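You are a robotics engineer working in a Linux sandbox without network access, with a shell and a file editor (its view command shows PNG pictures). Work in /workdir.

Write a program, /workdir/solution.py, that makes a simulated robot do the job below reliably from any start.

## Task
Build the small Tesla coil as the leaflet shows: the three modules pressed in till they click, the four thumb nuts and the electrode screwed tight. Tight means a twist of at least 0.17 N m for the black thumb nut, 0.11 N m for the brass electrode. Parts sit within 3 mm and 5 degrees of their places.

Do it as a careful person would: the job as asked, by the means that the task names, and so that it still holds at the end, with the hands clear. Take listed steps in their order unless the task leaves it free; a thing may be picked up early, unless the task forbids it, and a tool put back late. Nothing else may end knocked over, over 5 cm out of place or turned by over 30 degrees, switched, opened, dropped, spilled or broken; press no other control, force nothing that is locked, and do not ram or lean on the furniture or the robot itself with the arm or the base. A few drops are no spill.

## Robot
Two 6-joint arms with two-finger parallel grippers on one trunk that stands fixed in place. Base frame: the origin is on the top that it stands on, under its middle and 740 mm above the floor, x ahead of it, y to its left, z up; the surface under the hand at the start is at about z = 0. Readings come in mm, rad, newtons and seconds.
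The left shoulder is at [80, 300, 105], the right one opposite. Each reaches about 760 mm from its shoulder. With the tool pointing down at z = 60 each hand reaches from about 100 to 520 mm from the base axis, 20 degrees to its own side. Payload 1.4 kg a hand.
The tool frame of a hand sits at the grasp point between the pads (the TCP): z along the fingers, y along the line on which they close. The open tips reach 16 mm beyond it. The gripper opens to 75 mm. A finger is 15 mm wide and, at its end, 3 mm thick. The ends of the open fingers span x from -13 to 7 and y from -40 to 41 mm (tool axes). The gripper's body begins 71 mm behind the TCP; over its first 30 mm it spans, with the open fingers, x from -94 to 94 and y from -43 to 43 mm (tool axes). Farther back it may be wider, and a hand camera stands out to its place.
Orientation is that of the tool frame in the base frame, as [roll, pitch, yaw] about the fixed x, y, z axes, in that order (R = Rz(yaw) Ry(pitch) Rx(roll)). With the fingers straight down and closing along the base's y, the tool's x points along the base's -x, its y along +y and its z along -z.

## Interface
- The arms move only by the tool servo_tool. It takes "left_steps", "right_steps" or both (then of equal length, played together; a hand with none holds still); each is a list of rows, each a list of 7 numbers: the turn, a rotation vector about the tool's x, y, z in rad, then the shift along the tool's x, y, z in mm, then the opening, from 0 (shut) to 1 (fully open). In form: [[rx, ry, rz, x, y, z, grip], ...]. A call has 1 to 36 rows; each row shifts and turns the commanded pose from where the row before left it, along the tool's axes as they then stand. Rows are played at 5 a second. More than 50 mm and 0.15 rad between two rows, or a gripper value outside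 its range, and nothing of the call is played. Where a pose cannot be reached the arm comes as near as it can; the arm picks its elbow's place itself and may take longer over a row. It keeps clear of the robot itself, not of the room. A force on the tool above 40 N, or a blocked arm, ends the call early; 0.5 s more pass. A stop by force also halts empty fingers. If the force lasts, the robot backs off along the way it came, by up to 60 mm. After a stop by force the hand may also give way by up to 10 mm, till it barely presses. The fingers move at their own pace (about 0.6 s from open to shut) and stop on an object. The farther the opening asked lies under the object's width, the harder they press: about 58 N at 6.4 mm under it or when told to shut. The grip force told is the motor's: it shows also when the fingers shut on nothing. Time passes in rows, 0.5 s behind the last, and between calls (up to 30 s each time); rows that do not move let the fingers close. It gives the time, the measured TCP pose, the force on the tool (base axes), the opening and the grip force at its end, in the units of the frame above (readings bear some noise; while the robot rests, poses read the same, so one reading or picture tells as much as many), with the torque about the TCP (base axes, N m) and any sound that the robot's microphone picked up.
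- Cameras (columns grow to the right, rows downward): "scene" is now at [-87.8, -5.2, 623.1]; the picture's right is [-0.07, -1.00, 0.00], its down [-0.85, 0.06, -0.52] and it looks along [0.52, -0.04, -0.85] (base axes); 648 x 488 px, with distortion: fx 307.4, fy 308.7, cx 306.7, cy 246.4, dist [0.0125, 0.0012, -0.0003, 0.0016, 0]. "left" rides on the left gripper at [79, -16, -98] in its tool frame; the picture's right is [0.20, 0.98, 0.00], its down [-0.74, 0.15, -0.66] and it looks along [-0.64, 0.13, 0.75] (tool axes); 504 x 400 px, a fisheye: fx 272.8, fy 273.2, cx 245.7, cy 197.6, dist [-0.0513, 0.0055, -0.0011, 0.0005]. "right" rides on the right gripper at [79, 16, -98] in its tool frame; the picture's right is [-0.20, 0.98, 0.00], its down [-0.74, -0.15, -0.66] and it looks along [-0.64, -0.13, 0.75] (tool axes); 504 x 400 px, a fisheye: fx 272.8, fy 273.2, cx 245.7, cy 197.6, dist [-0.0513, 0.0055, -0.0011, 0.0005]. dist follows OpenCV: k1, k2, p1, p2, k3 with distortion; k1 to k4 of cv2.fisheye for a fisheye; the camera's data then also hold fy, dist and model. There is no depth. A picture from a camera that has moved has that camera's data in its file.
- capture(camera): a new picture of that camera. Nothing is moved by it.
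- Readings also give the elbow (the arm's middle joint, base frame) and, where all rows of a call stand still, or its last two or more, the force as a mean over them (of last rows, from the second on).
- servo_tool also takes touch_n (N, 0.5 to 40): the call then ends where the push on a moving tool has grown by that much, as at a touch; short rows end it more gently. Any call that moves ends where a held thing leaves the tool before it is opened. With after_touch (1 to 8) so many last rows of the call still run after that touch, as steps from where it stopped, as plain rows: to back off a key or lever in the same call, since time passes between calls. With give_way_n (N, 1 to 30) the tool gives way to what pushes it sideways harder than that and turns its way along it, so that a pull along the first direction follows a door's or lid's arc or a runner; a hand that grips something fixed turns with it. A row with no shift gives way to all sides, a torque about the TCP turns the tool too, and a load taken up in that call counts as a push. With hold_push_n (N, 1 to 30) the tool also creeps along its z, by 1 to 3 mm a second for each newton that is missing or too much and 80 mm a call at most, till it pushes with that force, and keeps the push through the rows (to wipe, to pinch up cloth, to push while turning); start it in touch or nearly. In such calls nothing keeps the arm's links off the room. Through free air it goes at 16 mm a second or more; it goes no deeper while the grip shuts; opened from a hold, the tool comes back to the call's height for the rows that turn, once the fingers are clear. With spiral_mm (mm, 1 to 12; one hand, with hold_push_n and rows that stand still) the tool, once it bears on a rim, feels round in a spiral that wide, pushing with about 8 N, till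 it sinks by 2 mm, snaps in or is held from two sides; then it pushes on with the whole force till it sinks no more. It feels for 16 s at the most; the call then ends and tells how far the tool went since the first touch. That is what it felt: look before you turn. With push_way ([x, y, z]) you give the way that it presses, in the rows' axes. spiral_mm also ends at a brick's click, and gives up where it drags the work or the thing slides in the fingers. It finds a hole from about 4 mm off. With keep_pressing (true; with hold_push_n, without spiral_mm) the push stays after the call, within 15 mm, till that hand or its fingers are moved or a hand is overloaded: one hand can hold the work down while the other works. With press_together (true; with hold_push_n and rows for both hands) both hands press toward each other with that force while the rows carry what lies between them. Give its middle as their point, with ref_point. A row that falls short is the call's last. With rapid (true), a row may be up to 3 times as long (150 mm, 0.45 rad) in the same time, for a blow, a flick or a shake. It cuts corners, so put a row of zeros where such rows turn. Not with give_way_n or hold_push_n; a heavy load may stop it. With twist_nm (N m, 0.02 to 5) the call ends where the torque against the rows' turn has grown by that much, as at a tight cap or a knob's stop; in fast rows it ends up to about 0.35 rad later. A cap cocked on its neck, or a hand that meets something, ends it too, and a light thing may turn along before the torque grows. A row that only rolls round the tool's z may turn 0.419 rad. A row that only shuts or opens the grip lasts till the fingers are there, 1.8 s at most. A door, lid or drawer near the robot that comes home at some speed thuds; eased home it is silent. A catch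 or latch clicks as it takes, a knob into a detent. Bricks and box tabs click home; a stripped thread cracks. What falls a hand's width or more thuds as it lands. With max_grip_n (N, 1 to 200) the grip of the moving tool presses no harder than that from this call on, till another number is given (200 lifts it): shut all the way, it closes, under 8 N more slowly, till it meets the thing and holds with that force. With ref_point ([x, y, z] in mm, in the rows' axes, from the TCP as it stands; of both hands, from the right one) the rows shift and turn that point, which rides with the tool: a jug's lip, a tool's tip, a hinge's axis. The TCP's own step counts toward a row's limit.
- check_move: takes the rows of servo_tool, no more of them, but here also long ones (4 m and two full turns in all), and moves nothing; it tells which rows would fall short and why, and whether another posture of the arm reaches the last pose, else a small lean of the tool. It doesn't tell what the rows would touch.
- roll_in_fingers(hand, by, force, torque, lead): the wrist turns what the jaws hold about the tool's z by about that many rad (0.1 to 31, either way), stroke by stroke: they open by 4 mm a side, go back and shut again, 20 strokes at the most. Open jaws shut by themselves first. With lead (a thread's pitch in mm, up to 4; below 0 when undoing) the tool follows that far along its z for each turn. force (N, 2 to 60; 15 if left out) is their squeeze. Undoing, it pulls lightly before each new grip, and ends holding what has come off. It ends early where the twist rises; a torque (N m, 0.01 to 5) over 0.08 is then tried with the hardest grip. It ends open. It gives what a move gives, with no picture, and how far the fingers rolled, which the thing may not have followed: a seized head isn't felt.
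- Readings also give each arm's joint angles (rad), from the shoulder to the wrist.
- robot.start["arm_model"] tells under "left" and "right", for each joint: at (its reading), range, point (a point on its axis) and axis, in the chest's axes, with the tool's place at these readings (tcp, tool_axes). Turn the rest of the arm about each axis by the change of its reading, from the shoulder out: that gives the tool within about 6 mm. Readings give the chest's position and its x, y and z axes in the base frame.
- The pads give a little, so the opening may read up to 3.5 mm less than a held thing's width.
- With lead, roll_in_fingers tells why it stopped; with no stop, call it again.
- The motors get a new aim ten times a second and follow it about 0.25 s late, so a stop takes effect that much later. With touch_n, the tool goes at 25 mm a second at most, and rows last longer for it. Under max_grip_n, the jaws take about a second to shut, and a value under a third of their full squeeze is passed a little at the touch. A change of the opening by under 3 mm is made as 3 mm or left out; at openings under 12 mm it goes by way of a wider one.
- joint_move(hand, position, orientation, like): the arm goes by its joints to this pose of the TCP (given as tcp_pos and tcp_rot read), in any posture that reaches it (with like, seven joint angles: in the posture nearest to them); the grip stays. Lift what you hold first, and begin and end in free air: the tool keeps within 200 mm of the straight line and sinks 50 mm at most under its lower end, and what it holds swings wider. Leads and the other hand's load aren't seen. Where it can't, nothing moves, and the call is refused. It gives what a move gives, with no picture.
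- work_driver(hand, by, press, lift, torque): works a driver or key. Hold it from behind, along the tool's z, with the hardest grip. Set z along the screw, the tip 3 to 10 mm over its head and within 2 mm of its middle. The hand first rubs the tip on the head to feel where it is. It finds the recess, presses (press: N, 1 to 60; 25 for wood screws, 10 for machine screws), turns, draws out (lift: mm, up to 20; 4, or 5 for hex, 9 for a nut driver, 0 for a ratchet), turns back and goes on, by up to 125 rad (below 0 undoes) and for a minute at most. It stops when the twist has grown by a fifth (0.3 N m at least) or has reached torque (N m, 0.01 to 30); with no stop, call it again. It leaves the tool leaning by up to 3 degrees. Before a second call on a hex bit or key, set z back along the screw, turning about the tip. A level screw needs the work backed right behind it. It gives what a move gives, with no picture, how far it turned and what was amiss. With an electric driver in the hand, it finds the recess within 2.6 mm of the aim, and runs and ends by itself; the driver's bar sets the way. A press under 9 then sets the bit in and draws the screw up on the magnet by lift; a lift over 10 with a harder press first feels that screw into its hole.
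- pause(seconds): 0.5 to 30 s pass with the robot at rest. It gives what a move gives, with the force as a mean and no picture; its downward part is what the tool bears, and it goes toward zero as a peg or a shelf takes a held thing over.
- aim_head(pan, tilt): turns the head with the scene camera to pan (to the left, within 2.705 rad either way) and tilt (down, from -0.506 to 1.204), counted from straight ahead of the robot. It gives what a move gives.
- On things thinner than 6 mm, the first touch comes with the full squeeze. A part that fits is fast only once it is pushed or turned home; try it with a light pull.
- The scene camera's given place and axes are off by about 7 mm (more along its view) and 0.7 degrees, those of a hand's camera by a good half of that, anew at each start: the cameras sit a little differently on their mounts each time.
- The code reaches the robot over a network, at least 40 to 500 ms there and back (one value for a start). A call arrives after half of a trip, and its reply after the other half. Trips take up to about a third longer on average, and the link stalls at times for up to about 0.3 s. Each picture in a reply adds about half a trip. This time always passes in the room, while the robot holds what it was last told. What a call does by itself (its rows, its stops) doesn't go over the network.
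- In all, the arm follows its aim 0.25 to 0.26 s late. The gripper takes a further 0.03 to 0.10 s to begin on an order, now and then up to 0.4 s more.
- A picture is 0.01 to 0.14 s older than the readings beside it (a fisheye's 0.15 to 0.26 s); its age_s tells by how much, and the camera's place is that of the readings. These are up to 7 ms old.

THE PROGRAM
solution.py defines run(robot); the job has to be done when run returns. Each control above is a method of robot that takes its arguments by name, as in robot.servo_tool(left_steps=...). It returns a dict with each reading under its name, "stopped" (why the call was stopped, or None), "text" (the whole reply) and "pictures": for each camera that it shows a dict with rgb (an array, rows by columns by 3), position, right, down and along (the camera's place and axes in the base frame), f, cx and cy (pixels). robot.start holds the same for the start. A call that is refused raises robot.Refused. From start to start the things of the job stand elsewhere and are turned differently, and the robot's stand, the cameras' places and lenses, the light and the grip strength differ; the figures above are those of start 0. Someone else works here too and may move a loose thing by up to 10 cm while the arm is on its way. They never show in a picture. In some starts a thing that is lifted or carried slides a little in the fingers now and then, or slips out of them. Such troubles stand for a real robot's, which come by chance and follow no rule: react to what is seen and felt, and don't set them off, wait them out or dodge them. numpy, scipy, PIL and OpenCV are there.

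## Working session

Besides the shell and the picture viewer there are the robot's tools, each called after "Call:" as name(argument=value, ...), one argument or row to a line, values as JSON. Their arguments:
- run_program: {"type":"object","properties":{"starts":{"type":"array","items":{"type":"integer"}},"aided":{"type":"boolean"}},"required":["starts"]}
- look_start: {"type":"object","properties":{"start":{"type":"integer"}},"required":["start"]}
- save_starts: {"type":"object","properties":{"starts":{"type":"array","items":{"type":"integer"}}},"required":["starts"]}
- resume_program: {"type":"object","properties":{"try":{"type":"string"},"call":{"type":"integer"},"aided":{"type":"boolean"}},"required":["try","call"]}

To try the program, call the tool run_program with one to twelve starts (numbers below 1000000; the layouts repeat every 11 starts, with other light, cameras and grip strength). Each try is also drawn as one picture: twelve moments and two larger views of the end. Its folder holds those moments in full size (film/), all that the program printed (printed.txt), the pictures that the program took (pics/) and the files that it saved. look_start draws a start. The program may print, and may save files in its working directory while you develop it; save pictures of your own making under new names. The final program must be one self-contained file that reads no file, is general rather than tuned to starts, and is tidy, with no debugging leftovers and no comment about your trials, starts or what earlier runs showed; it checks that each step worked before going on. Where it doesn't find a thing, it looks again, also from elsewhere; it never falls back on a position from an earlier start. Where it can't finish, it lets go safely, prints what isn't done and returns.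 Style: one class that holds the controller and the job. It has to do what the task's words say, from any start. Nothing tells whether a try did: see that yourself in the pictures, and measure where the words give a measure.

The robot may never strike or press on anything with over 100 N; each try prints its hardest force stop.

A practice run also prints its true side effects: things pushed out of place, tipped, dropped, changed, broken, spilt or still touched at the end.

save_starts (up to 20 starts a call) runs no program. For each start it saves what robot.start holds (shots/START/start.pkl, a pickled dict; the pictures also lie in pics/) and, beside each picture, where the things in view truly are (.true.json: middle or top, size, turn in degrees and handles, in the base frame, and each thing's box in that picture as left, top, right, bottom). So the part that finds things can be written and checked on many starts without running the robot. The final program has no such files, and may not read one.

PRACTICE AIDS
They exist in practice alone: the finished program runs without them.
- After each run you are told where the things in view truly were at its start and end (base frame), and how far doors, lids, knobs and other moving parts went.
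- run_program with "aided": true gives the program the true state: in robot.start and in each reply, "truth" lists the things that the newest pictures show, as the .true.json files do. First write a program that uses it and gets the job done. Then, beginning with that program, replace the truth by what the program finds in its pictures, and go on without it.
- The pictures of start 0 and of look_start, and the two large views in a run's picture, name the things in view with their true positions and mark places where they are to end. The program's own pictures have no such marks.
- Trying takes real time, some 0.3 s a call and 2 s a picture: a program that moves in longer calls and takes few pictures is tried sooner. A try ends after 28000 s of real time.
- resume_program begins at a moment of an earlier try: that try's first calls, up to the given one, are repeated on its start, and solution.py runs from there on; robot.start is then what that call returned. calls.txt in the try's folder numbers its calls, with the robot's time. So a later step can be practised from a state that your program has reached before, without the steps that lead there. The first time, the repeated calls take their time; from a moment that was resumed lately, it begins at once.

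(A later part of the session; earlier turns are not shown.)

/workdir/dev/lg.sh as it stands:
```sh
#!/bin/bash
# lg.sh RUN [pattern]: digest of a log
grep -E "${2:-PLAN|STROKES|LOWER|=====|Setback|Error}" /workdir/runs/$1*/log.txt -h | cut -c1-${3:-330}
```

Call:
resume_program(
  try="010_start1",
  call=149,
  aided=true,
)

```text
start 1: the program ran to its end; ended at 463 s after 90 calls; force stops 0; side effects: none; picture: runs/019_start1/film.png
truly, at the start (base frame, mm): coil base middle [253.0, -181.0, 41.0], turned -91.0 degrees; white insulator middle [257.0, 40.0, 34.0], turned -85.0 degrees; white insulator middle [307.0, 44.0, 34.0], turned -85.0 degrees; white insulator middle [357.0, 49.0, 34.0], turned -85.0 degrees; white insulator middle [407.0, 54.0, 34.0], turned -85.0 degrees; brown deck plate middle [260.0, -390.0, 16.0], turned -90.0 degrees; red primary coil middle [304.0, -563.0, 17.0], turned -62.0 degrees; slim secondary coil middle [420.0, -213.0, 72.0], turned -111.0 degrees; brass collar middle [139.0, -490.0, 6.0], turned -106.0 degrees; small toroid middle [465.0, -326.0, 14.0], turned -53.0 degrees; finned bridge module middle [101.0, -78.0, 17.0], turned -71.0 degrees; yellow tank capacitor middle [260.0, -41.0, 17.0], turned -108.0 degrees; blue driver module middle [312.0, -24.0, 13.0], turned -78.0 degrees; black thumb nut middle [376.0, 184.0, 7.0], turned 172.0 degrees; black thumb nut middle [374.0, 111.0, 7.0], turned -162.0 degrees; black thumb nut middle [331.0, 161.0, 7.0], turned -175.0 degrees
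truly, at the end (base frame, mm): coil base middle [253.0, -181.0, 41.0], turned -91.0 degrees; white insulator middle [192.0, -254.0, 38.0], turned -120.0 degrees; white insulator middle [196.0, -105.0, 38.0], turned -73.0 degrees; brown deck plate middle [253.0, -180.0, 78.0], turned -91.0 degrees; red primary coil middle [253.0, -180.0, 84.0], turned 13.0 degrees; slim secondary coil middle [253.0, -180.0, 145.0], turned -96.0 degrees; brass collar middle [163.0, -418.0, 6.0], turned -161.0 degrees; small toroid middle [465.0, -326.0, 14.0], turned -53.0 degrees; black thumb nut middle [376.0, 184.0, 7.0], turned 172.0 degrees; black thumb nut middle [374.0, 111.0, 7.0], turned -162.0 degrees; black thumb nut middle [331.0, 161.0, 7.0], turned -175.0 degrees; black thumb nut middle [160.0, 73.0, 7.0], turned -147.0 degrees; brass electrode middle [396.0, -493.0, 22.0], turned 155.0 degrees
Setback: the fingers missed the collar.
Setback: the collar is not to be seen.
Setback: the collar is not to be seen.
Setback: the collar is not to be seen.
Setback: the collar is not to be seen.
```

```bash
cd /workdir; dev/lg.sh 019 "PLAN|STROKES|LOWER|=====|Setback|spiral|0.5}" 260
```

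```text
#149 t329 PLAN primary ('right', '0.6', 'lean', 0, 'w', 56.5, '[-49 31 74 74 -3 -4]', '[31 -1 99 81 -3 1]') 0.6s
#166 t357 LOWER primary [0.7 0.3 27.7] -> [-0.7 -0.1 0.3] tilt [-0.1 0.2 0.0] True
#169 t360 ===== fill 12 primary True [0.1 0.0 0.2] [([253.0, -180.0, 84.0], 13.0, {'tilt': 0, 'foot_top_z': [67.0, 101.0]})]
#169 t360 PLAN secondary ('right', '1.2', 'lean', 20, 'w', 37.5, '[13 11 85 62 -3 -2]', '[32 -19 96 81 -2 2]') 0.4s
#186 t385 LOWER secondary [-0.2 -0.3 22.2] -> [-1.5 1.0 -1.2] tilt [0.1 0.1 0.0] True
#189 t388 ===== fill 13 secondary True [-0.1 -0.0 -0.6] [([253.0, -180.0, 145.0], -96.0, {'tilt': 0, 'foot_top_z': [73.0, 217.0]})]
#189 t388 PLAN collar ('right', '2.7', 'lean', 30, 'w', 22, '[-63 -25 135 44 17 39]', '[32 -25 92 81 -1 2]') 0.4s
#196 t400 Setback: the fingers missed the collar.
#209 t422 Setback: the collar is not to be seen.
#219 t436 Setback: the collar is not to be seen.
#229 t449 Setback: the collar is not to be seen.
#239 t462 Setback: the collar is not to be seen.
#239 t462 ===== fill 14 None False  
```

```bash
cd /workdir; ls; wc -l dev/src/*.py dev/*.py; cat solution.py; ls runs
```

```text
dev
pics
runs
shots
solution.py
start0
v
   487 dev/src/a_vis.py
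   202 dev/src/b_parts.py
   287 dev/src/c_filter.py
   143 dev/src/d_motion.py
   261 dev/src/e_job.py
   111 dev/src/f_screw.py
    60 dev/ba.py
     2 dev/build.py
    51 dev/cal0.py
  1491 dev/coil.py
    82 dev/dev.py
    41 dev/ex.py
    63 dev/fing.py
    41 dev/geo.py
    51 dev/kin.py
    33 dev/kinfit.py
    14 dev/mont.py
    11 dev/multi.py
    14 dev/relook.py
    12 dev/show.py
    16 dev/tarm.py
    34 dev/tdet.py
    19 dev/tfit.py
    34 dev/tmatch.py
    21 dev/tplan.py
    18 dev/tself.py
   291 dev/vis.py
    24 dev/why.py
  3914 total
import sys; sys.path.insert(0,'/workdir/dev')
from dev import *
def run(robot):
    b=begin(robot,('010_start1',149))
    for n,s in zip(['driver','tank','bridge']+[f'insulator {k}' for k in (1,2,3,4)]+['deck'],SEATS):
        b.add(n,s.kind,'base',s.local,(.2,.2,.3,.002,.002,.002))
    for step in range(12,17):
        if not b.persist(b.fill,step): break
002_start0
003_start0
004_start0
004_start1
004_start10
004_start11
004_start2
004_start3
004_start4
004_start5
004_start6
004_start7
004_start8
004_start9
005_start1
006_start0
007_start0
008_start0
009_start0
009_start1
009_start7
010_start0
010_start1
011_start1
012_start0
013_start0
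014_start1
015_start1
016_start1
017_start1
018_start1
019_start1
```

```bash
cd /workdir; cat dev/src/a_vis.py dev/src/b_parts.py
```

```text
"""Builds the small Tesla coil of the leaflet with two soft arms.

Every thing is a model of blocks and tubes whose edges are fitted to the pictures. One Kalman filter holds the
poses of the things, of the cameras and the errors of the arms' readings. Lengths are in mm, angles in rad.
"""
from collections import namedtuple
from functools import cache, lru_cache
from itertools import groupby, islice, product, takewhile
from types import SimpleNamespace

import cv2
import numpy as np
from scipy.spatial.transform import Rotation

# ---------------------------------------------------------------- frames


def frame(position=(0, 0, 0), turn=(0, 0, 0)):
    """A 4 x 4 pose from a position and a rotation vector."""
    pose = np.eye(4)
    pose[:3, :3] = cv2.Rodrigues(np.array(turn, float))[0]
    pose[:3, 3] = position
    return pose


def flat(x, y, z=0.0, yaw=0.0):
    return frame((x, y, z), (0, 0, yaw))


def inverse(pose):
    out = np.eye(4)
    out[:3, :3] = pose[:3, :3].T
    out[:3, 3] = -out[:3, :3] @ pose[:3, 3]
    return out


def carry(pose, points):
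    return np.asarray(points, float) @ pose[:3, :3].T + pose[:3, 3]


def carry_many(poses, points):
    return points @ np.swapaxes(poses[..., :3, :3], -1, -2) + poses[..., None, :3, 3]


def turn_of(pose):
    return Rotation.from_matrix(pose[:3, :3]).as_rotvec()


def yaw_of(pose):
    return np.arctan2(pose[1, 0] - pose[0, 1], pose[0, 0] + pose[1, 1])


def nudge(pose, step, about=None):
    """The pose shifted by step[:3] and turned by step[3:] about a point (its origin), in outer axes."""
    about = pose[:3, 3] if about is None else about
    return frame(about + step[:3], step[3:]) @ frame(-about) @ pose


def gap(pose, origin):
    """The step by which nudge takes origin to pose."""
    return np.r_[pose[:3, 3] - origin[:3, 3], turn_of(pose @ inverse(origin))]


def span(step):
    """The size of a step, with a turn counted by how far it moves a point 150 mm away."""
    return np.linalg.norm(step * (1, 1, 1, 150, 150, 150))


def raised(pose, height):
    return flat(0, 0, height) @ pose


def thinned(legs):
    """The poses of some legs of a way in one list, without those that lie close to the last."""
    poses = []
    for leg in legs:
        for pose in leg[:-1]:
            if not poses or span(gap(pose, poses[-1]) * (1, 1, 1, 2, 2, 2)) > 20:
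                poses.append(pose)
        poses.append(leg[-1])
    return poses


def cross_matrix(v):
    return np.array([(0, -v[2], v[1]), (v[2], 0, -v[0]), (-v[1], v[0], 0)])


def wrap(angle):
    return (angle + np.pi) % (2 * np.pi) - np.pi


def unit(vectors):
    return vectors / (np.linalg.norm(vectors, axis=-1, keepdims=True) + 1e-12)


# ---------------------------------------------------------------- solids

Block = namedtuple("Block", "corners colour")
Tube = namedtuple("Tube", "x y z0 z1 radius bore colour")
BLOCK_FACES = np.array([(0, 3, 2, 1), (4, 5, 6, 7), (0, 1, 5, 4), (1, 2, 6, 5), (2, 3, 7, 6), (3, 0, 4, 7)])
BLOCK_EDGES = np.array([(k + s, (k + 1) % 4 + s) for s in (0, 4) for k in range(4)] + [(k, k + 4) for k in range(4)])
TABLE = np.array((100.0, 132.0, 113.0))
import os
DIM = float(os.environ.get('DIM', 0.6)); OFF = float(os.environ.get('OFF', 25)); INNER = float(os.environ.get('INNER', 0.3))
UNSEEN = (np.nan,) * 3  # the colour of a solid that hides things but gives no edges


def wedge(z0, low, z1, high, colour):
    """A block between two level rectangles, each (x0, x1, y0, y1)."""
    corners = [(r[i], r[j], z) for z, r in ((z0, low), (z1, high)) for i, j in ((0, 2), (1, 2), (1, 3), (0, 3))]
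    return Block(np.array(corners, float), colour)


def box(x, y, z0, z1, length, width, colour):
    rect = (x - length / 2, x + length / 2, y - width / 2, y + width / 2)
    return wedge(z0, rect, z1, rect, colour)


def placed(solid, pose):
    """A solid of an upright body, in the frame in which that body has this pose."""
    if isinstance(solid, Block):
        return solid._replace(corners=carry(pose, solid.corners))
    x, y, z = carry(pose, (solid.x, solid.y, 0))
    return solid._replace(x=x, y=y, z0=solid.z0 + z, z1=solid.z1 + z)


def shape(*solids, pitch=0.0):
    """Packs blocks and tubes for ray casting; pitch is that of a pattern which repeats along x."""
    blocks = [s for s in solids if isinstance(s, Block)]
    tubes = [s for s in solids if isinstance(s, Tube)]
    corners = np.array([b.corners for b in blocks]).reshape(-1, 8, 3)
    quads = corners[:, BLOCK_FACES]
    normals = unit(np.cross(quads[:, :, 2] - quads[:, :, 0], quads[:, :, 3] - quads[:, :, 1]))
    sizes = np.array([t[:6] for t in tubes], float).reshape(-1, 6)
    ends = [corners.reshape(-1, 3)] + [[(x - r, y - r, z0), (x + r, y + r, z1)] for x, y, z0, z1, r, _ in sizes]
    low, high = np.vstack(ends).min(0), np.vstack(ends).max(0)
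    return SimpleNamespace(corners=corners, normals=normals, offsets=(normals * quads.mean(2)).sum(-1), tubes=sizes,
                           colours=np.array([s.colour for s in blocks + tubes], float), low=low, high=high,
                           middle=(low + high) / 2, reach=np.linalg.norm(high - low) / 2 + 1, cloud=None, pitch=pitch,
                           solids=solids)


def distance_to(body, points):
    """About how far points in the body's frame lie outside it (below 0: inside)."""
    parts = []
    if len(body.corners):
        parts.append((points @ body.normals.reshape(-1, 3).T - body.offsets.ravel()).reshape(len(points), -1, 6).max(2))
    if len(body.tubes):
        x, y, z0, z1, radius, bore = body.tubes.T
        out = np.hypot(points[:, :1] - x, points[:, 1:2] - y)
        height = np.maximum(z0 - points[:, 2:], points[:, 2:] - z1)
        parts.append(np.maximum(np.maximum(out - radius, np.where(bore > 0, bore - out, -np.inf)), height))
    return np.hstack(parts).min(1)


def distance_between(first, first_pose, second, second_pose, enough=30.0):
    """About how far apart two bodies are; anything over enough is told as enough."""
    least = enough
    relative = inverse(first_pose) @ second_pose
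    if np.linalg.norm(carry(relative, second.middle) - first.middle) > first.reach + second.reach + enough:
        return least
    for solid, other, pose in ((first, second, relative), (second, first, inverse(relative))):
        if other.cloud is None:
            other.cloud = outline(other, np.array((500.0, 0, 0)), max(3.0, other.reach / 16))[0]
        points = carry(pose, other.cloud)
        points = points[((points > solid.low - least) & (points < solid.high + least)).all(1)]
        if len(points):
            least = min(least, distance_to(solid, points).min())
    return least


def cast_shape(body, eye, rays):
    """For rays from the eye (in the body's frame): distance to the body, the solid that is met and its normal."""
    count = np.arange(len(rays))
    distances, normals = [], []
    if len(body.corners):
        slope = np.einsum("nk,bfk->nbf", rays, body.normals) + 1e-12
        times = (body.offsets - body.normals @ eye) / slope
        entries = np.where(slope < 0, times, -np.inf)
        entry, leave = entries.max(2), np.where(slope > 0, times, np.inf).min(2)
        distances.append(np.where((entry < leave) & (entry > 0), entry, np.inf))
        normals.append(body.normals[np.arange(len(body.corners)), entries.argmax(2)])
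    if len(body.tubes):
        x, y, z0, z1, radius, bore = body.tubes.T
        ex, ey = eye[0] - x, eye[1] - y
        dx, dy, dz = rays[:, :1], rays[:, 1:2], rays[:, 2:] + 1e-12
        level = dx * dx + dy * dy + 1e-12
        nearest = -(ex * dx + ey * dy) / level
        miss = ex * ex + ey * ey - nearest * nearest * level
        outer = np.sqrt(np.maximum(radius * radius - miss, 0) / level)
        inner = np.sqrt(np.maximum(bore * bore - miss, 0) / level)
        cap_in = np.minimum((z0 - eye[2]) / dz, (z1 - eye[2]) / dz)
        cap_out = np.maximum((z0 - eye[2]) / dz, (z1 - eye[2]) / dz)
        entry, leave = np.maximum(nearest - outer, cap_in), np.minimum(nearest + outer, cap_out)
        in_bore = np.abs(entry - nearest) < inner
        entry = np.where(in_bore, nearest + inner, entry)
        distances.append(np.where((entry < leave) & (entry > 0), entry, np.inf))
        on_cap = entry == cap_in
        wall = unit(np.stack([ex + entry * dx, ey + entry * dy, 0 * entry], -1)) * np.where(in_bore, -1, 1)[..., None]
        normals.append(np.where(on_cap[..., None], -np.sign(dz)[..., None] * np.array((0, 0, 1)), wall))
    distances, normals = np.hstack(distances), np.hstack(normals)
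    first = distances.argmin(1)
    return distances[count, first], first, normals[count, first]


def cast(scene, eye, rays):
    """Distance, shaded colour and owner (-1: none) of what the rays meet in a list of (shape, pose)."""
    distance, owner = np.full(len(rays), np.inf), np.full(len(rays), -1)
    colour = np.tile(TABLE, (len(rays), 1))
    for index, (body, pose) in enumerate(scene):
        toward = carry(pose, body.middle) - eye
        near = np.flatnonzero(toward @ toward - np.maximum(rays @ toward, 0) ** 2 < body.reach ** 2)
        if len(near):
            far, solid, normal = cast_shape(body, carry(inverse(pose), eye), rays[near] @ pose[:3, :3])
            hit = far < distance[near]
            light = 0.6 + 0.4 * np.maximum(normal[hit] @ pose[2, :3], 0)
            distance[near[hit]], owner[near[hit]] = far[hit], index
            colour[near[hit]] = body.colours[solid[hit]] * light[:, None]
    return distance, colour, owner


def outline(body, eye, spacing):
    """Points and tangents along a body's edges and silhouettes, in its own frame."""
    points, tangents = [], []
    lines = [pair for corners in body.corners for pair in corners[BLOCK_EDGES]]
    for x, y, z0, z1, radius, bore in body.tubes:
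        for r in (radius, bore):
            angle = np.linspace(0, 2 * np.pi, int(6.28 * r / spacing) + 8, endpoint=False)
            for z in (z0, z1) if r else ():
                points.append(np.c_[x + r * np.cos(angle), y + r * np.sin(angle), z + 0 * angle])
                tangents.append(np.c_[-np.sin(angle), np.cos(angle), 0 * angle])
        away = np.hypot(eye[0] - x, eye[1] - y)
        for side in (-1, 1) if away > radius else ():
            angle = np.arctan2(eye[1] - y, eye[0] - x) + side * np.arccos(radius / away)
            lines.append(np.array([(x + radius * np.cos(angle), y + radius * np.sin(angle), z) for z in (z0, z1)]))
    for start, end in lines:
        count = int(np.linalg.norm(end - start) / spacing - 0.13)
        if count:
            points.append(start + (end - start) * ((np.arange(count) + 1) / (count + 1))[:, None])
            tangents.append(np.tile(unit(end - start), (count, 1)))
    return np.vstack(points), np.vstack(tangents)


# ---------------------------------------------------------------- pictures


def make_view(picture):
    """A picture with its lens and told pose; the colours are balanced on the table's green."""
    rgb = picture["rgb"].astype(np.float32)
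    red, green, blue = cv2.split(cv2.blur(rgb, (5, 5)))
    table = (green > 1.2 * red) & (green > 1.08 * blue) & (green > 45)
    if table.sum() > 3000:
        rgb *= np.clip(TABLE / np.median(rgb[table], axis=0), 0.6, 2.4).astype(np.float32)
    pose = np.eye(4)
    pose[:3, :3] = Rotation.from_matrix(np.array([picture[k] for k in ("right", "down", "along")]).T).as_matrix()
    pose[:3, 3] = picture["position"]
    return SimpleNamespace(rgb=rgb, pose=pose, focal=np.array([picture["f"], picture["fy"]]), slopes={},
                           centre=np.array([picture["cx"], picture["cy"]]), dist=np.array(picture["dist"]),
                           fisheye=picture["model"] == "fisheye")


def project(view, points):
    """Pixels of points given in the camera's frame."""
    x, y, z = np.moveaxis(points, -1, 0)
    k = view.dist
    if view.fisheye:
        radius = np.hypot(x, y) + 1e-12
        angle = np.minimum(np.arctan2(radius, z), 1.5)
        a = angle * angle
        scale = angle * (1 + a * (k[0] + a * (k[1] + a * (k[2] + a * k[3])))) / radius
        u, v = x * scale, y * scale
    else:
        x, y = x / np.maximum(z, 1), y / np.maximum(z, 1)
        a = x * x + y * y
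        scale = 1 + a * (k[0] + a * (k[1] + a * k[4]))
        u = x * scale + 2 * k[2] * x * y + k[3] * (a + 2 * x * x)
        v = y * scale + k[2] * (a + 2 * y * y) + 2 * k[3] * x * y
    return np.stack([u, v], -1) * view.focal + view.centre


def sight_lines(view, pixels):
    """Unit rays through pixels, in the camera's frame."""
    plain = (np.array(pixels, float).reshape(-1, 1, 2) - view.centre) / view.focal
    undistort = cv2.fisheye.undistortPoints if view.fisheye else cv2.undistortPoints
    plain = undistort(plain, np.eye(3), view.dist).reshape(-1, 2)
    return unit(np.c_[plain, np.ones(len(plain))])


def in_picture(view, pixels, margin=3):
    height, width = view.rgb.shape[:2]
    inside = ((pixels >= margin) & (pixels < (width - 1 - margin, height - 1 - margin))).all(-1)
    if view.fisheye:
        inside &= np.linalg.norm((pixels - view.centre) / view.focal, axis=-1) < 0.97
    return inside


def read_at(image, pixels):
    grid = pixels.reshape(-1, pixels.shape[-2], 2).astype(np.float32)
    image = np.atleast_3d(image)
    values = [cv2.remap(image[..., k:k + 4], grid, None, cv2.INTER_LINEAR) for k in range(0, image.shape[2], 4)]
    return np.dstack(values).reshape(*pixels.shape[:-1], -1)


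def contrast(step, level):
    """A colour step against the local level, with a change of hue counting more than one of brightness."""
    relative = 150 * step / (level + OFF)
    return (1 + DIM) * (relative - DIM * relative.mean(-1, keepdims=True))


def slopes(view, blur):
    """Colour gradients along the picture's columns and rows, scaled so that a step reads about its height."""
    if blur not in view.slopes:
        smooth, level = (cv2.GaussianBlur(view.rgb, (0, 0), sigma) for sigma in (blur, blur + 2.5))
        gain = 2.5 * np.hypot(blur, 1.1) / 8
        view.slopes[blur] = [contrast(cv2.Sobel(smooth, -1, dx, 1 - dx, scale=gain), level) for dx in (1, 0)]
    return view.slopes[blur]


def visible_edges(view, camera, scene, index, sparse=1.0):
    """The edge points of scene[index] that the camera should see, with the colour step across each."""
    body, pose = scene[index]
    eye = camera[:3, 3]
    pixel = np.linalg.norm(carry(pose, body.middle) - eye) / view.focal[0]
    points, tangents = outline(body, carry(inverse(pose), eye), sparse * np.clip(body.reach / 14, 1.5 * pixel, 4 * pixel))
    keep = in_picture(view, project(view, carry(inverse(camera) @ pose, points)))
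    points, tangents = points[keep], tangents[keep]
    sight = carry(pose, points) - eye
    distance = np.linalg.norm(sight, axis=1)
    rays = unit(sight)
    across = np.cross(tangents @ pose[:3, :3].T, rays)
    keep = (cast(scene, eye, rays)[0] > distance - 0.4) & (np.linalg.norm(across, axis=1) > 0.25)
    points, distance, rays, across = points[keep], distance[keep], rays[keep], unit(across[keep])
< truncated lines 333-436 >
...[0] - found) * normals).sum(-1)
            # The seventh unknown is the glow by which bright faces seem to spread over dark ones.
            slope = np.c_[((misses[1:] - misses[0]) / 1e-4).T, np.sign(edges.step.sum(1))]
            weighted = slope.T * weight / (1 + (misses[0] / (0.4 * reach)) ** 2) ** 2 / 0.8 ** 2
            matrix, vector = weighted @ slope, weighted @ (slope[:, :6] @ step - misses[0])
            glow = matrix[:6, 6] / (matrix[6, 6] + 1 / 0.2 ** 2)
            matrix, vector = matrix[:6, :6] - np.outer(glow, matrix[6, :6]), vector[:6] - glow * vector[6]
            best = np.linalg.solve(root.T @ matrix @ root + np.eye(6), root.T @ vector)
    match = edge_match(view, edges, *edge_pixels(view, edges, to_camera @ nudge(origin, root @ best)), 0.6)
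    return SimpleNamespace(step=root @ best, match=match @ edges.trust / edges.trust.sum(), count=edges.trust.sum(),
                           strain=np.linalg.norm(best), matrix=matrix, vector=vector)


def clutter_of(view, camera, scene):
    """For each pixel: its tint, how far it shows something that is neither table nor in the scene, and 1 where
    nothing of the scene stands."""
    height, width = view.rgb.shape[:2]
    pixels = np.stack(np.meshgrid(np.arange(0.5, width, 2), np.arange(0.5, height, 2)), -1)
    owner = cast(scene, camera[:3, 3], sight_lines(view, pixels) @ camera[:3, :3].T)[2].reshape(pixels.shape[:2])
    free = cv2.erode(cv2.resize(np.uint8(owner < 0), (width, height), interpolation=cv2.INTER_NEAREST), np.ones((3, 3)))
    free = free * in_picture(view, np.stack(np.meshgrid(np.arange(width), np.arange(height)), -1))
    return np.dstack([tint(view.rgb), free * (1 - greenness(view.rgb)), free]).astype(np.float32)


def cover(view, camera, clutter, body, pose, sigmas):
    """Shifts a body to where it covers clutter of its own colours best; gives how well (0 to 1) and the pose."""
    eye, random = camera[:3, 3], np.random.default_rng(0)
    margin = 6 * np.linalg.norm(pose[:3, 3] - eye) / view.focal[0] + body.reach / 10
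    points = random.uniform(body.low - margin, body.high + margin, (320, 3))
    rays = unit(carry(pose, points) - eye)
    _, colours, owner = cast([(body, pose)], eye, rays)
    blurred = unit(rays + 1.6 / view.focal[0] * np.vstack([camera[:3, :2].T, -camera[:3, :2].T])[:, None])
    inside, around = owner == 0, (cast([(body, pose)], eye, blurred.reshape(-1, 3))[2].reshape(4, -1) < 0).all(0) & (owner < 0)
    for scale, count in ((1, 90), (0.3, 40)):
        poses = nudged_many(pose, random.normal(size=(count, 6)) * sigmas * scale)
        seen = read_at(clutter, project(view, carry_many(inverse(camera) @ poses, points)))
        likeness = np.exp(-((seen[:, inside, :3] - tint(colours[inside])) ** 2).sum(-1) / (2 * 0.35 ** 2))
        covered = (likeness * seen[:, inside, 3]).sum(1) / np.maximum(seen[:, inside, 4].sum(1), 0.7 * inside.sum() + 1)
        score = covered * (1 - seen[:, around, 3].mean(1)) ** 1.5
        pose = poses[score.argmax()]
    return score.max(), pose


def greenness(colours):
    """From 0 to 1: how much colours look like the table's, in light or shade."""
    return np.exp(-((tint(colours) - tint(TABLE))[..., :2] ** 2).sum(-1) ** 2 / 0.17 ** 4)


def tint(colours):
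    """Colours as two hue ratios and a lightly weighted brightness."""
    red, green, blue = np.moveaxis(np.log(np.maximum(colours, 0) + 14.0), -1, 0)
    return np.stack([np.tanh(red - green), np.tanh(blue - green), 0.1 * (red + green + blue)], -1)


# ---------------------------------------------------------------- the kit

WHITE, GREY, BLACK, STEEL = (225, 225, 222), (140, 143, 152), (45, 45, 47), (270, 268, 262)
YELLOW, BLUE, RED, BROWN = (205, 170, 32), (45, 95, 195), (205, 55, 50), (135, 77, 52)
SLATE, BRASS, COPPER, WOOD = (70, 82, 112), (150, 120, 48), (240, 130, 60), (165, 130, 82)
MIRROR = (95, 125, 105)
RODS = [(74, 59), (-74, 59), (74, -59), (-74, -59)]
ROD_TOP, PLATE_TOP, SOCKET_FLOOR, SOCKET_RIM = 81.0, 14.0, 21.0, 27.5
SOCKETS = {"driver": (0, -34), "tank": (34, 16), "bridge": (-32, 16)}
PITCH = 1.0
PEGS = [(0, -75), (0, -25), (0, 25), (0, 75)]


def socket(name, length, width, colour):
    x, y = SOCKETS[name]
    walls = [box(x + side * (length / 2 - 1.35), y, 17, SOCKET_RIM, 2.7, width, colour) for side in (-1, 1)]
    walls += [box(x, y + side * (width / 2 - 1.35), 17, SOCKET_RIM, length, 2.7, colour) for side in (-1, 1)]
    return *walls, box(x, y, 17, SOCKET_FLOOR, length - 3, width - 3, tuple(0.7 * np.array(colour)))


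def rod(z0, z1, radius, colour, x=0, y=0):
    return Tube(x, y, z0, z1, radius, 0, colour)


def spot(z, radius, colour, x=0, y=0):
    """A hole as it looks from above."""
    return rod(z - 0.1, z + 0.05, radius, colour, x, y)


def kind(solids, colour, radius, height, turn=0.0, widths=(), tips=0.0, count=1, pitch=0.0):
    """A kind of thing: its model; its main colour over that radius at that height; the turn after which it looks
    the same (0: round); its widths along x and y where it is gripped, and the fingertips' height over its foot."""
    return SimpleNamespace(body=shape(*solids, pitch=pitch), colour=colour, radius=radius, height=height, turn=turn, widths=widths,
                           tips=tips, count=count)


KINDS = {
    "base": kind([box(0, 0, 4, PLATE_TOP, 180, 150, SLATE), box(0, 0, 13, 17.2, 124, 104, (35, 35, 35)),
                  box(0, -64, 13, 14.2, 56.6, 13.6, YELLOW), *socket("bridge", 52, 36, GREY),
                  *socket("tank", 46, 28, YELLOW), *socket("driver", 36, 26, BLUE),
                  *[rod(62, ROD_TOP, 2.9, STEEL, *at) for at in RODS],
                  *[rod(PLATE_TOP, 62, 2.9, (105, 130, 140), *at) for at in RODS]], SLATE, 100, 14, 2 * np.pi),
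    "deck": kind([box(0, 0, 0, 5.2, 180, 150, BROWN), *[spot(5.2, 3.4, (35, 28, 22), *at) for at in RODS],
                  rod(5, 11, 22.5, WHITE), rod(11, 31, 15.7, WHITE)], BROWN, 90, 5, np.pi, (31.4, 31.4), 13.5),
    "rack": kind([box(0, 0, 0, 10, 44, 200, WOOD), *[rod(10, 22, 2.6, WOOD, *at) for at in PEGS]], WOOD, 60, 10, np.pi),
    "toroid": kind([spot(14.6, 3.2, (10, 10, 10)), rod(12.6, 14.55, 24.5, (170, 170, 170)),
                    Tube(0, 0, 14, 22, 49, 26, (190, 190, 190)), Tube(0, 0, 22, 27, 44, 32, (190, 190, 190))],
                   (190, 190, 188), 50, 20, 0, (28, 28), 15.5),
    "secondary": kind([rod(0, 8.5, 18.7, WHITE), rod(8.5, 112, 18.7, COPPER), rod(112, 120.5, 18.7, WHITE),
                       rod(120.5, 144.5, 2.7, STEEL)], (170, 85, 30), 25, 60, 0, (37.5, 37.5), 78),
    "primary": kind([Tube(0, 0, 0, 34, 25.2, 22.9, WHITE), Tube(0, 0, 7, 27.6, 28.2, 25.2, RED)],
                    (150, 30, 30), 28, 17, 0, (56.5, 56.5), 11),
    "tank": kind([box(0, 0, 4, 34, 40, 22, YELLOW)], (190, 160, 25), 20, 22, np.pi, (40, 22), 17),
    "driver": kind([box(0, 0, 4, 26, 30, 20, BLUE)], (25, 70, 170), 16, 17, np.pi, (30, 20), 14),
    "bridge": kind([box(0, 0, 4, 14, 46, 30, (22, 22, 22)), box(0, 0, 14, 33.9, 45.9, 29.9, MIRROR),
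                    *[box(x, 0, 33.8, 34, 1.6, 30, (200, 200, 200)) for x in (-22.2, 22.2)],
                    *[box(x, 0, 33.8, 33.95, 3.95, 30, (15, 15, 15)) for x in (-19.42, 19.42)],
                    box(0, 0, 33.8, 34, 34.9, 30, (120, 120, 120))], (110, 112, 115), 22, 26, np.pi, (46, 30), 17, pitch=5.55),
    "insulator": kind([rod(0, 48, 9, WHITE), spot(48, 3.2, (50, 48, 45))], (190, 190, 185), 11, 30, 0, (18, 18), 28, 4),
    "electrode": kind([rod(0, 23.6, 8.8, BRASS), rod(23.6, 38, 1.9, (220, 165, 45)), rod(38, 42.5, 4, (220, 165, 45))],
                      (115, 90, 22), 11, 17, 0, (18, 18), 11),
    "collar": kind([rod(0, 12, 11, BRASS), spot(12, 3.7, (30, 25, 10))], (140, 108, 28), 11, 9, 0, (22, 22), 1.5),
    "nut": kind([rod(0, 13.2, 12.1, (58, 58, 60)), spot(13.2, 2.9, (8, 8, 8))], (40, 40, 42), 13, 9, 0, (24.4, 24.4), 3.5, 4),
    "leaflet": kind([wedge(0, (-210, 210, -96, 96), 265, (-210, 210, -1, 1), (330, 328, 315))], (205, 203, 195), 130, 130, np.pi),
}
NAMES = ["leaflet"] + [name if spec.count == 1 else f"{name} {k + 1}"
                       for name, spec in KINDS.items() if name != "leaflet" for k in range(spec.count)]


def kind_of(name):
    return name.split()[0]


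def alike(name, pose):
    """The poses in which a thing looks as it does in this one."""
    return [pose @ flat(0, 0, 0, spin) for spin in np.arange(0, 6.28, KINDS[kind_of(name)].turn or np.pi / 12)]


def spun_like(name, pose, model):
    """Of all poses in which a thing looks as it does in this one, that nearest to the model."""
    turn, spin = KINDS[kind_of(name)].turn, yaw_of(inverse(pose) @ model)
    return pose @ flat(0, 0, 0, turn * round(spin / turn) if turn else spin)


# A seat: where a kind of thing goes on its parent; how far over it the foot meets the parent; how far over it the
# thing rests before it is screwed down, and the twist to which that is done.
Seat = namedtuple("Seat", "kind parent local entry thread twist", defaults=(0.0, 0.0))
SEATS = [
    *[Seat(name, "base", flat(*at, 17.6), 10) for name, at in SOCKETS.items()],
    *[Seat("insulator", "base", flat(*at, PLATE_TOP), ROD_TOP - PLATE_TOP) for at in RODS],
    Seat("deck", "base", flat(0, 0, 62), ROD_TOP - 62),
    *[Seat("nut", "base", flat(*at, 67), ROD_TOP - 67, 6, 0.34) for at in RODS],
    Seat("primary", "deck", flat(0, 0, 5.2), 25.8),
    Seat("secondary", "deck", flat(0, 0, 11), 20),
    Seat("collar", "secondary", flat(0, 0, 120.5), 24),
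    Seat("toroid", "secondary", flat(0, 0, 120), 12),
    Seat("electrode", "secondary", flat(0, 0, 134.5), 10, 6, 0.22),
]

# ---------------------------------------------------------------- the robot

HANDS = ("left", "right")
DOWN = frame(turn=(0, np.pi, 0))
FULL_OPENING = 75.0


@lru_cache(200)
def fingers(opening):
    """The two fingers in the tool's frame, with the gripper's body behind them."""
    solids = [wedge(-101, (-94, 12, -80, 80), -62, (-70, 8, -80, 80), UNSEEN)]
    for side in (-1, 1):
        tip, knuckle, middle, root = [
            (x0, 5.5, *sorted((side * (opening / 2 + inner), side * (opening / 2 + outer))))
            for x0, inner, outer in ((-6.1, 0, 3.26), (-22.9, 0.36, 4.66), (-54.5, 2.6, 18.8), (-70, 4, 30))]
        solids += [wedge(-2.8, knuckle, 16, tip, BLACK), wedge(-38, middle, -2.8, knuckle, BLACK),
                   wedge(-62, root, -38, middle, UNSEEN)]
    return shape(*solids)


def wrist_and_camera(side):
    """What else a hand can bump with, in the tool's frame."""
    return shape(rod(-200, -100, 38, UNSEEN, -44), box(79, -16 * side, -126, -80, 46, 42, UNSEEN),
                 box(30, -12 * side, -135, -105, 80, 26, UNSEEN))


def tool_turn(yaw, lean):
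    """Fingers down and closing along y, then leant toward x, then turned about the vertical."""
    return flat(0, 0, 0, yaw) @ frame(turn=(0, -lean, 0)) @ DOWN


def read_arm(model, chest):
    """Link lengths and joint ranges of an arm, for the angles of arm_angles."""
    joints = [0, 1, 3, 4, 5, 6]
    points, axes = np.array(model["point"])[joints] + chest, np.array(model["axis"])[joints]
    tool = np.eye(4)
    tool[:3, :3], tool[:3, 3] = np.array(model["tool_axes"]).T, np.array(model["tcp"]) + chest
    wrist = points[5] + axes[5] * (axes[5] @ (points[4] - points[5]))
    arm = SimpleNamespace(foot=np.r_[points[0, :2], points[1, 2]], offset=np.hypot(*(points[1] - points[0])[:2]),
                          upper=np.linalg.norm(points[2] - points[1]), fore=np.linalg.norm(points[3] - points[2]),
                          drop=np.linalg.norm(wrist - points[3]), wrist=carry(inverse(tool), wrist))
    angles = arm_angles(arm, tool)
    signs = np.sign([axis @ link[:3, k] for axis, link, k in zip(axes, arm_links(arm, angles), JOINT_AXES)])
    ends = (np.array(model["range"])[joints] - np.array(model["at"])[joints, None]) * signs[:, None] + angles[:, None]
    arm.low, arm.high = ends.min(1), ends.max(1)
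    return arm


JOINT_AXES = (2, 1, 1, 1, 0, 2)


def arm_links(arm, angles):
    """The frames at the six joints and the tool's frame; at zero angles the arm points straight up."""
    shifts = (arm.foot, (arm.offset, 0, 0), (0, 0, arm.upper), (0, 0, arm.fore), (0, 0, arm.drop), (0, 0, 0))
    links = [np.eye(4)]
    for shift, axis, angle in zip(shifts, JOINT_AXES, angles):
        links.append(links[-1] @ frame(shift, np.eye(3)[axis] * angle))
    return links[1:] + [links[-1] @ frame(-arm.wrist)]


def arm_angles(arm, tool):
    """The joint angles (elbow up) that give a tool pose; the elbow's is 0 where the arm is too short."""
    wrist = carry(tool, arm.wrist) - arm.foot
    swing = np.arctan2(wrist[1], wrist[0])
    turned = flat(0, 0, 0, -swing)[:3, :3] @ tool[:3, :3]
    pitch = np.arctan2(turned[0, 2], turned[2, 2]) % (2 * np.pi)
    tilt, roll = -np.arcsin(np.clip(turned[1, 2], -1, 1)), np.arctan2(turned[1, 0], turned[1, 1])
    out, up = np.hypot(*wrist[:2]) - arm.offset - arm.drop * np.sin(pitch), wrist[2] - arm.drop * np.cos(pitch)
    elbow = np.arccos(np.clip((out * out + up * up - arm.upper ** 2 - arm.fore ** 2) / (2 * arm.upper * arm.fore), -1, 1))
    shoulder = np.arctan2(out, up) - np.arctan2(arm.fore * np.sin(elbow), arm.upper + arm.fore * np.cos(elbow))
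    return np.array([swing, shoulder, elbow, pitch - shoulder - elbow, tilt, roll])


def joint_room(arm, angles):
    """How far the nearest joint is from its end, or the elbow from being stretched."""
    return min((angles - arm.low).min(), (arm.high - angles).min(), (angles[2] - 0.3) / 2)


MAST = shape(rod(0, 12, 57, UNSEEN), box(0, 0, 0, 50, 76, 76, UNSEEN),
             wedge(50, (-30, 32, -28, 28), 420, (-140, -92, -22, 22), UNSEEN))
COLUMN = shape(rod(0, 90, 40, UNSEEN), rod(90, 160, 50, UNSEEN), box(0, 0, 0, 6, 76, 204, UNSEEN))
UPPER_ARM = shape(rod(-25, 300, 40, UNSEEN))
FOREARM = shape(box(-20, 0, -35, 270, 100, 76, UNSEEN))
WRIST = shape(box(-10, 0, -40, 110, 130, 84, UNSEEN))
TABLE_TOP = shape(box(300, 0, -60, 0, 1400, 2000, UNSEEN))
JOINT_LEVERS = np.array((350, 350, 350, 220, 180, 100))
RESTS = [(280, 300, 420, 0, 1.35), (230, 160, 420, -0.7, 1.35), (250, 345, 420, 0.2, 1.35)]  # x, y, z, yaw, lean
HOVER = 22.0


@cache
def grips(kind_name):
    """The ways to hold a kind of thing: the tool's pose in the thing's frame, the width gripped and a cost."""
    spec, found = KINDS[kind_name], []
    yaws = np.arange(0, np.pi, np.pi / (6 if kind_name == "deck" else 2)) if spec.turn else [0.0]
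    for yaw, lean, aside in product(yaws, np.radians((-24, -12, 0, 10, 20, 30, 40)), (-38, 38) if kind_name == "toroid" else (0,)):
        height = spec.tips + 17.5 * np.cos(lean) + 6 * abs(np.sin(lean))
        width = spec.widths[int(abs(np.cos(yaw)) > 0.7)]
        found.append(SimpleNamespace(tool=flat(0, aside, height) @ tool_turn(yaw, lean), width=width,
                                     cost=2 * abs(lean) + 0.3 * (width > min(spec.widths))))
    return found
```

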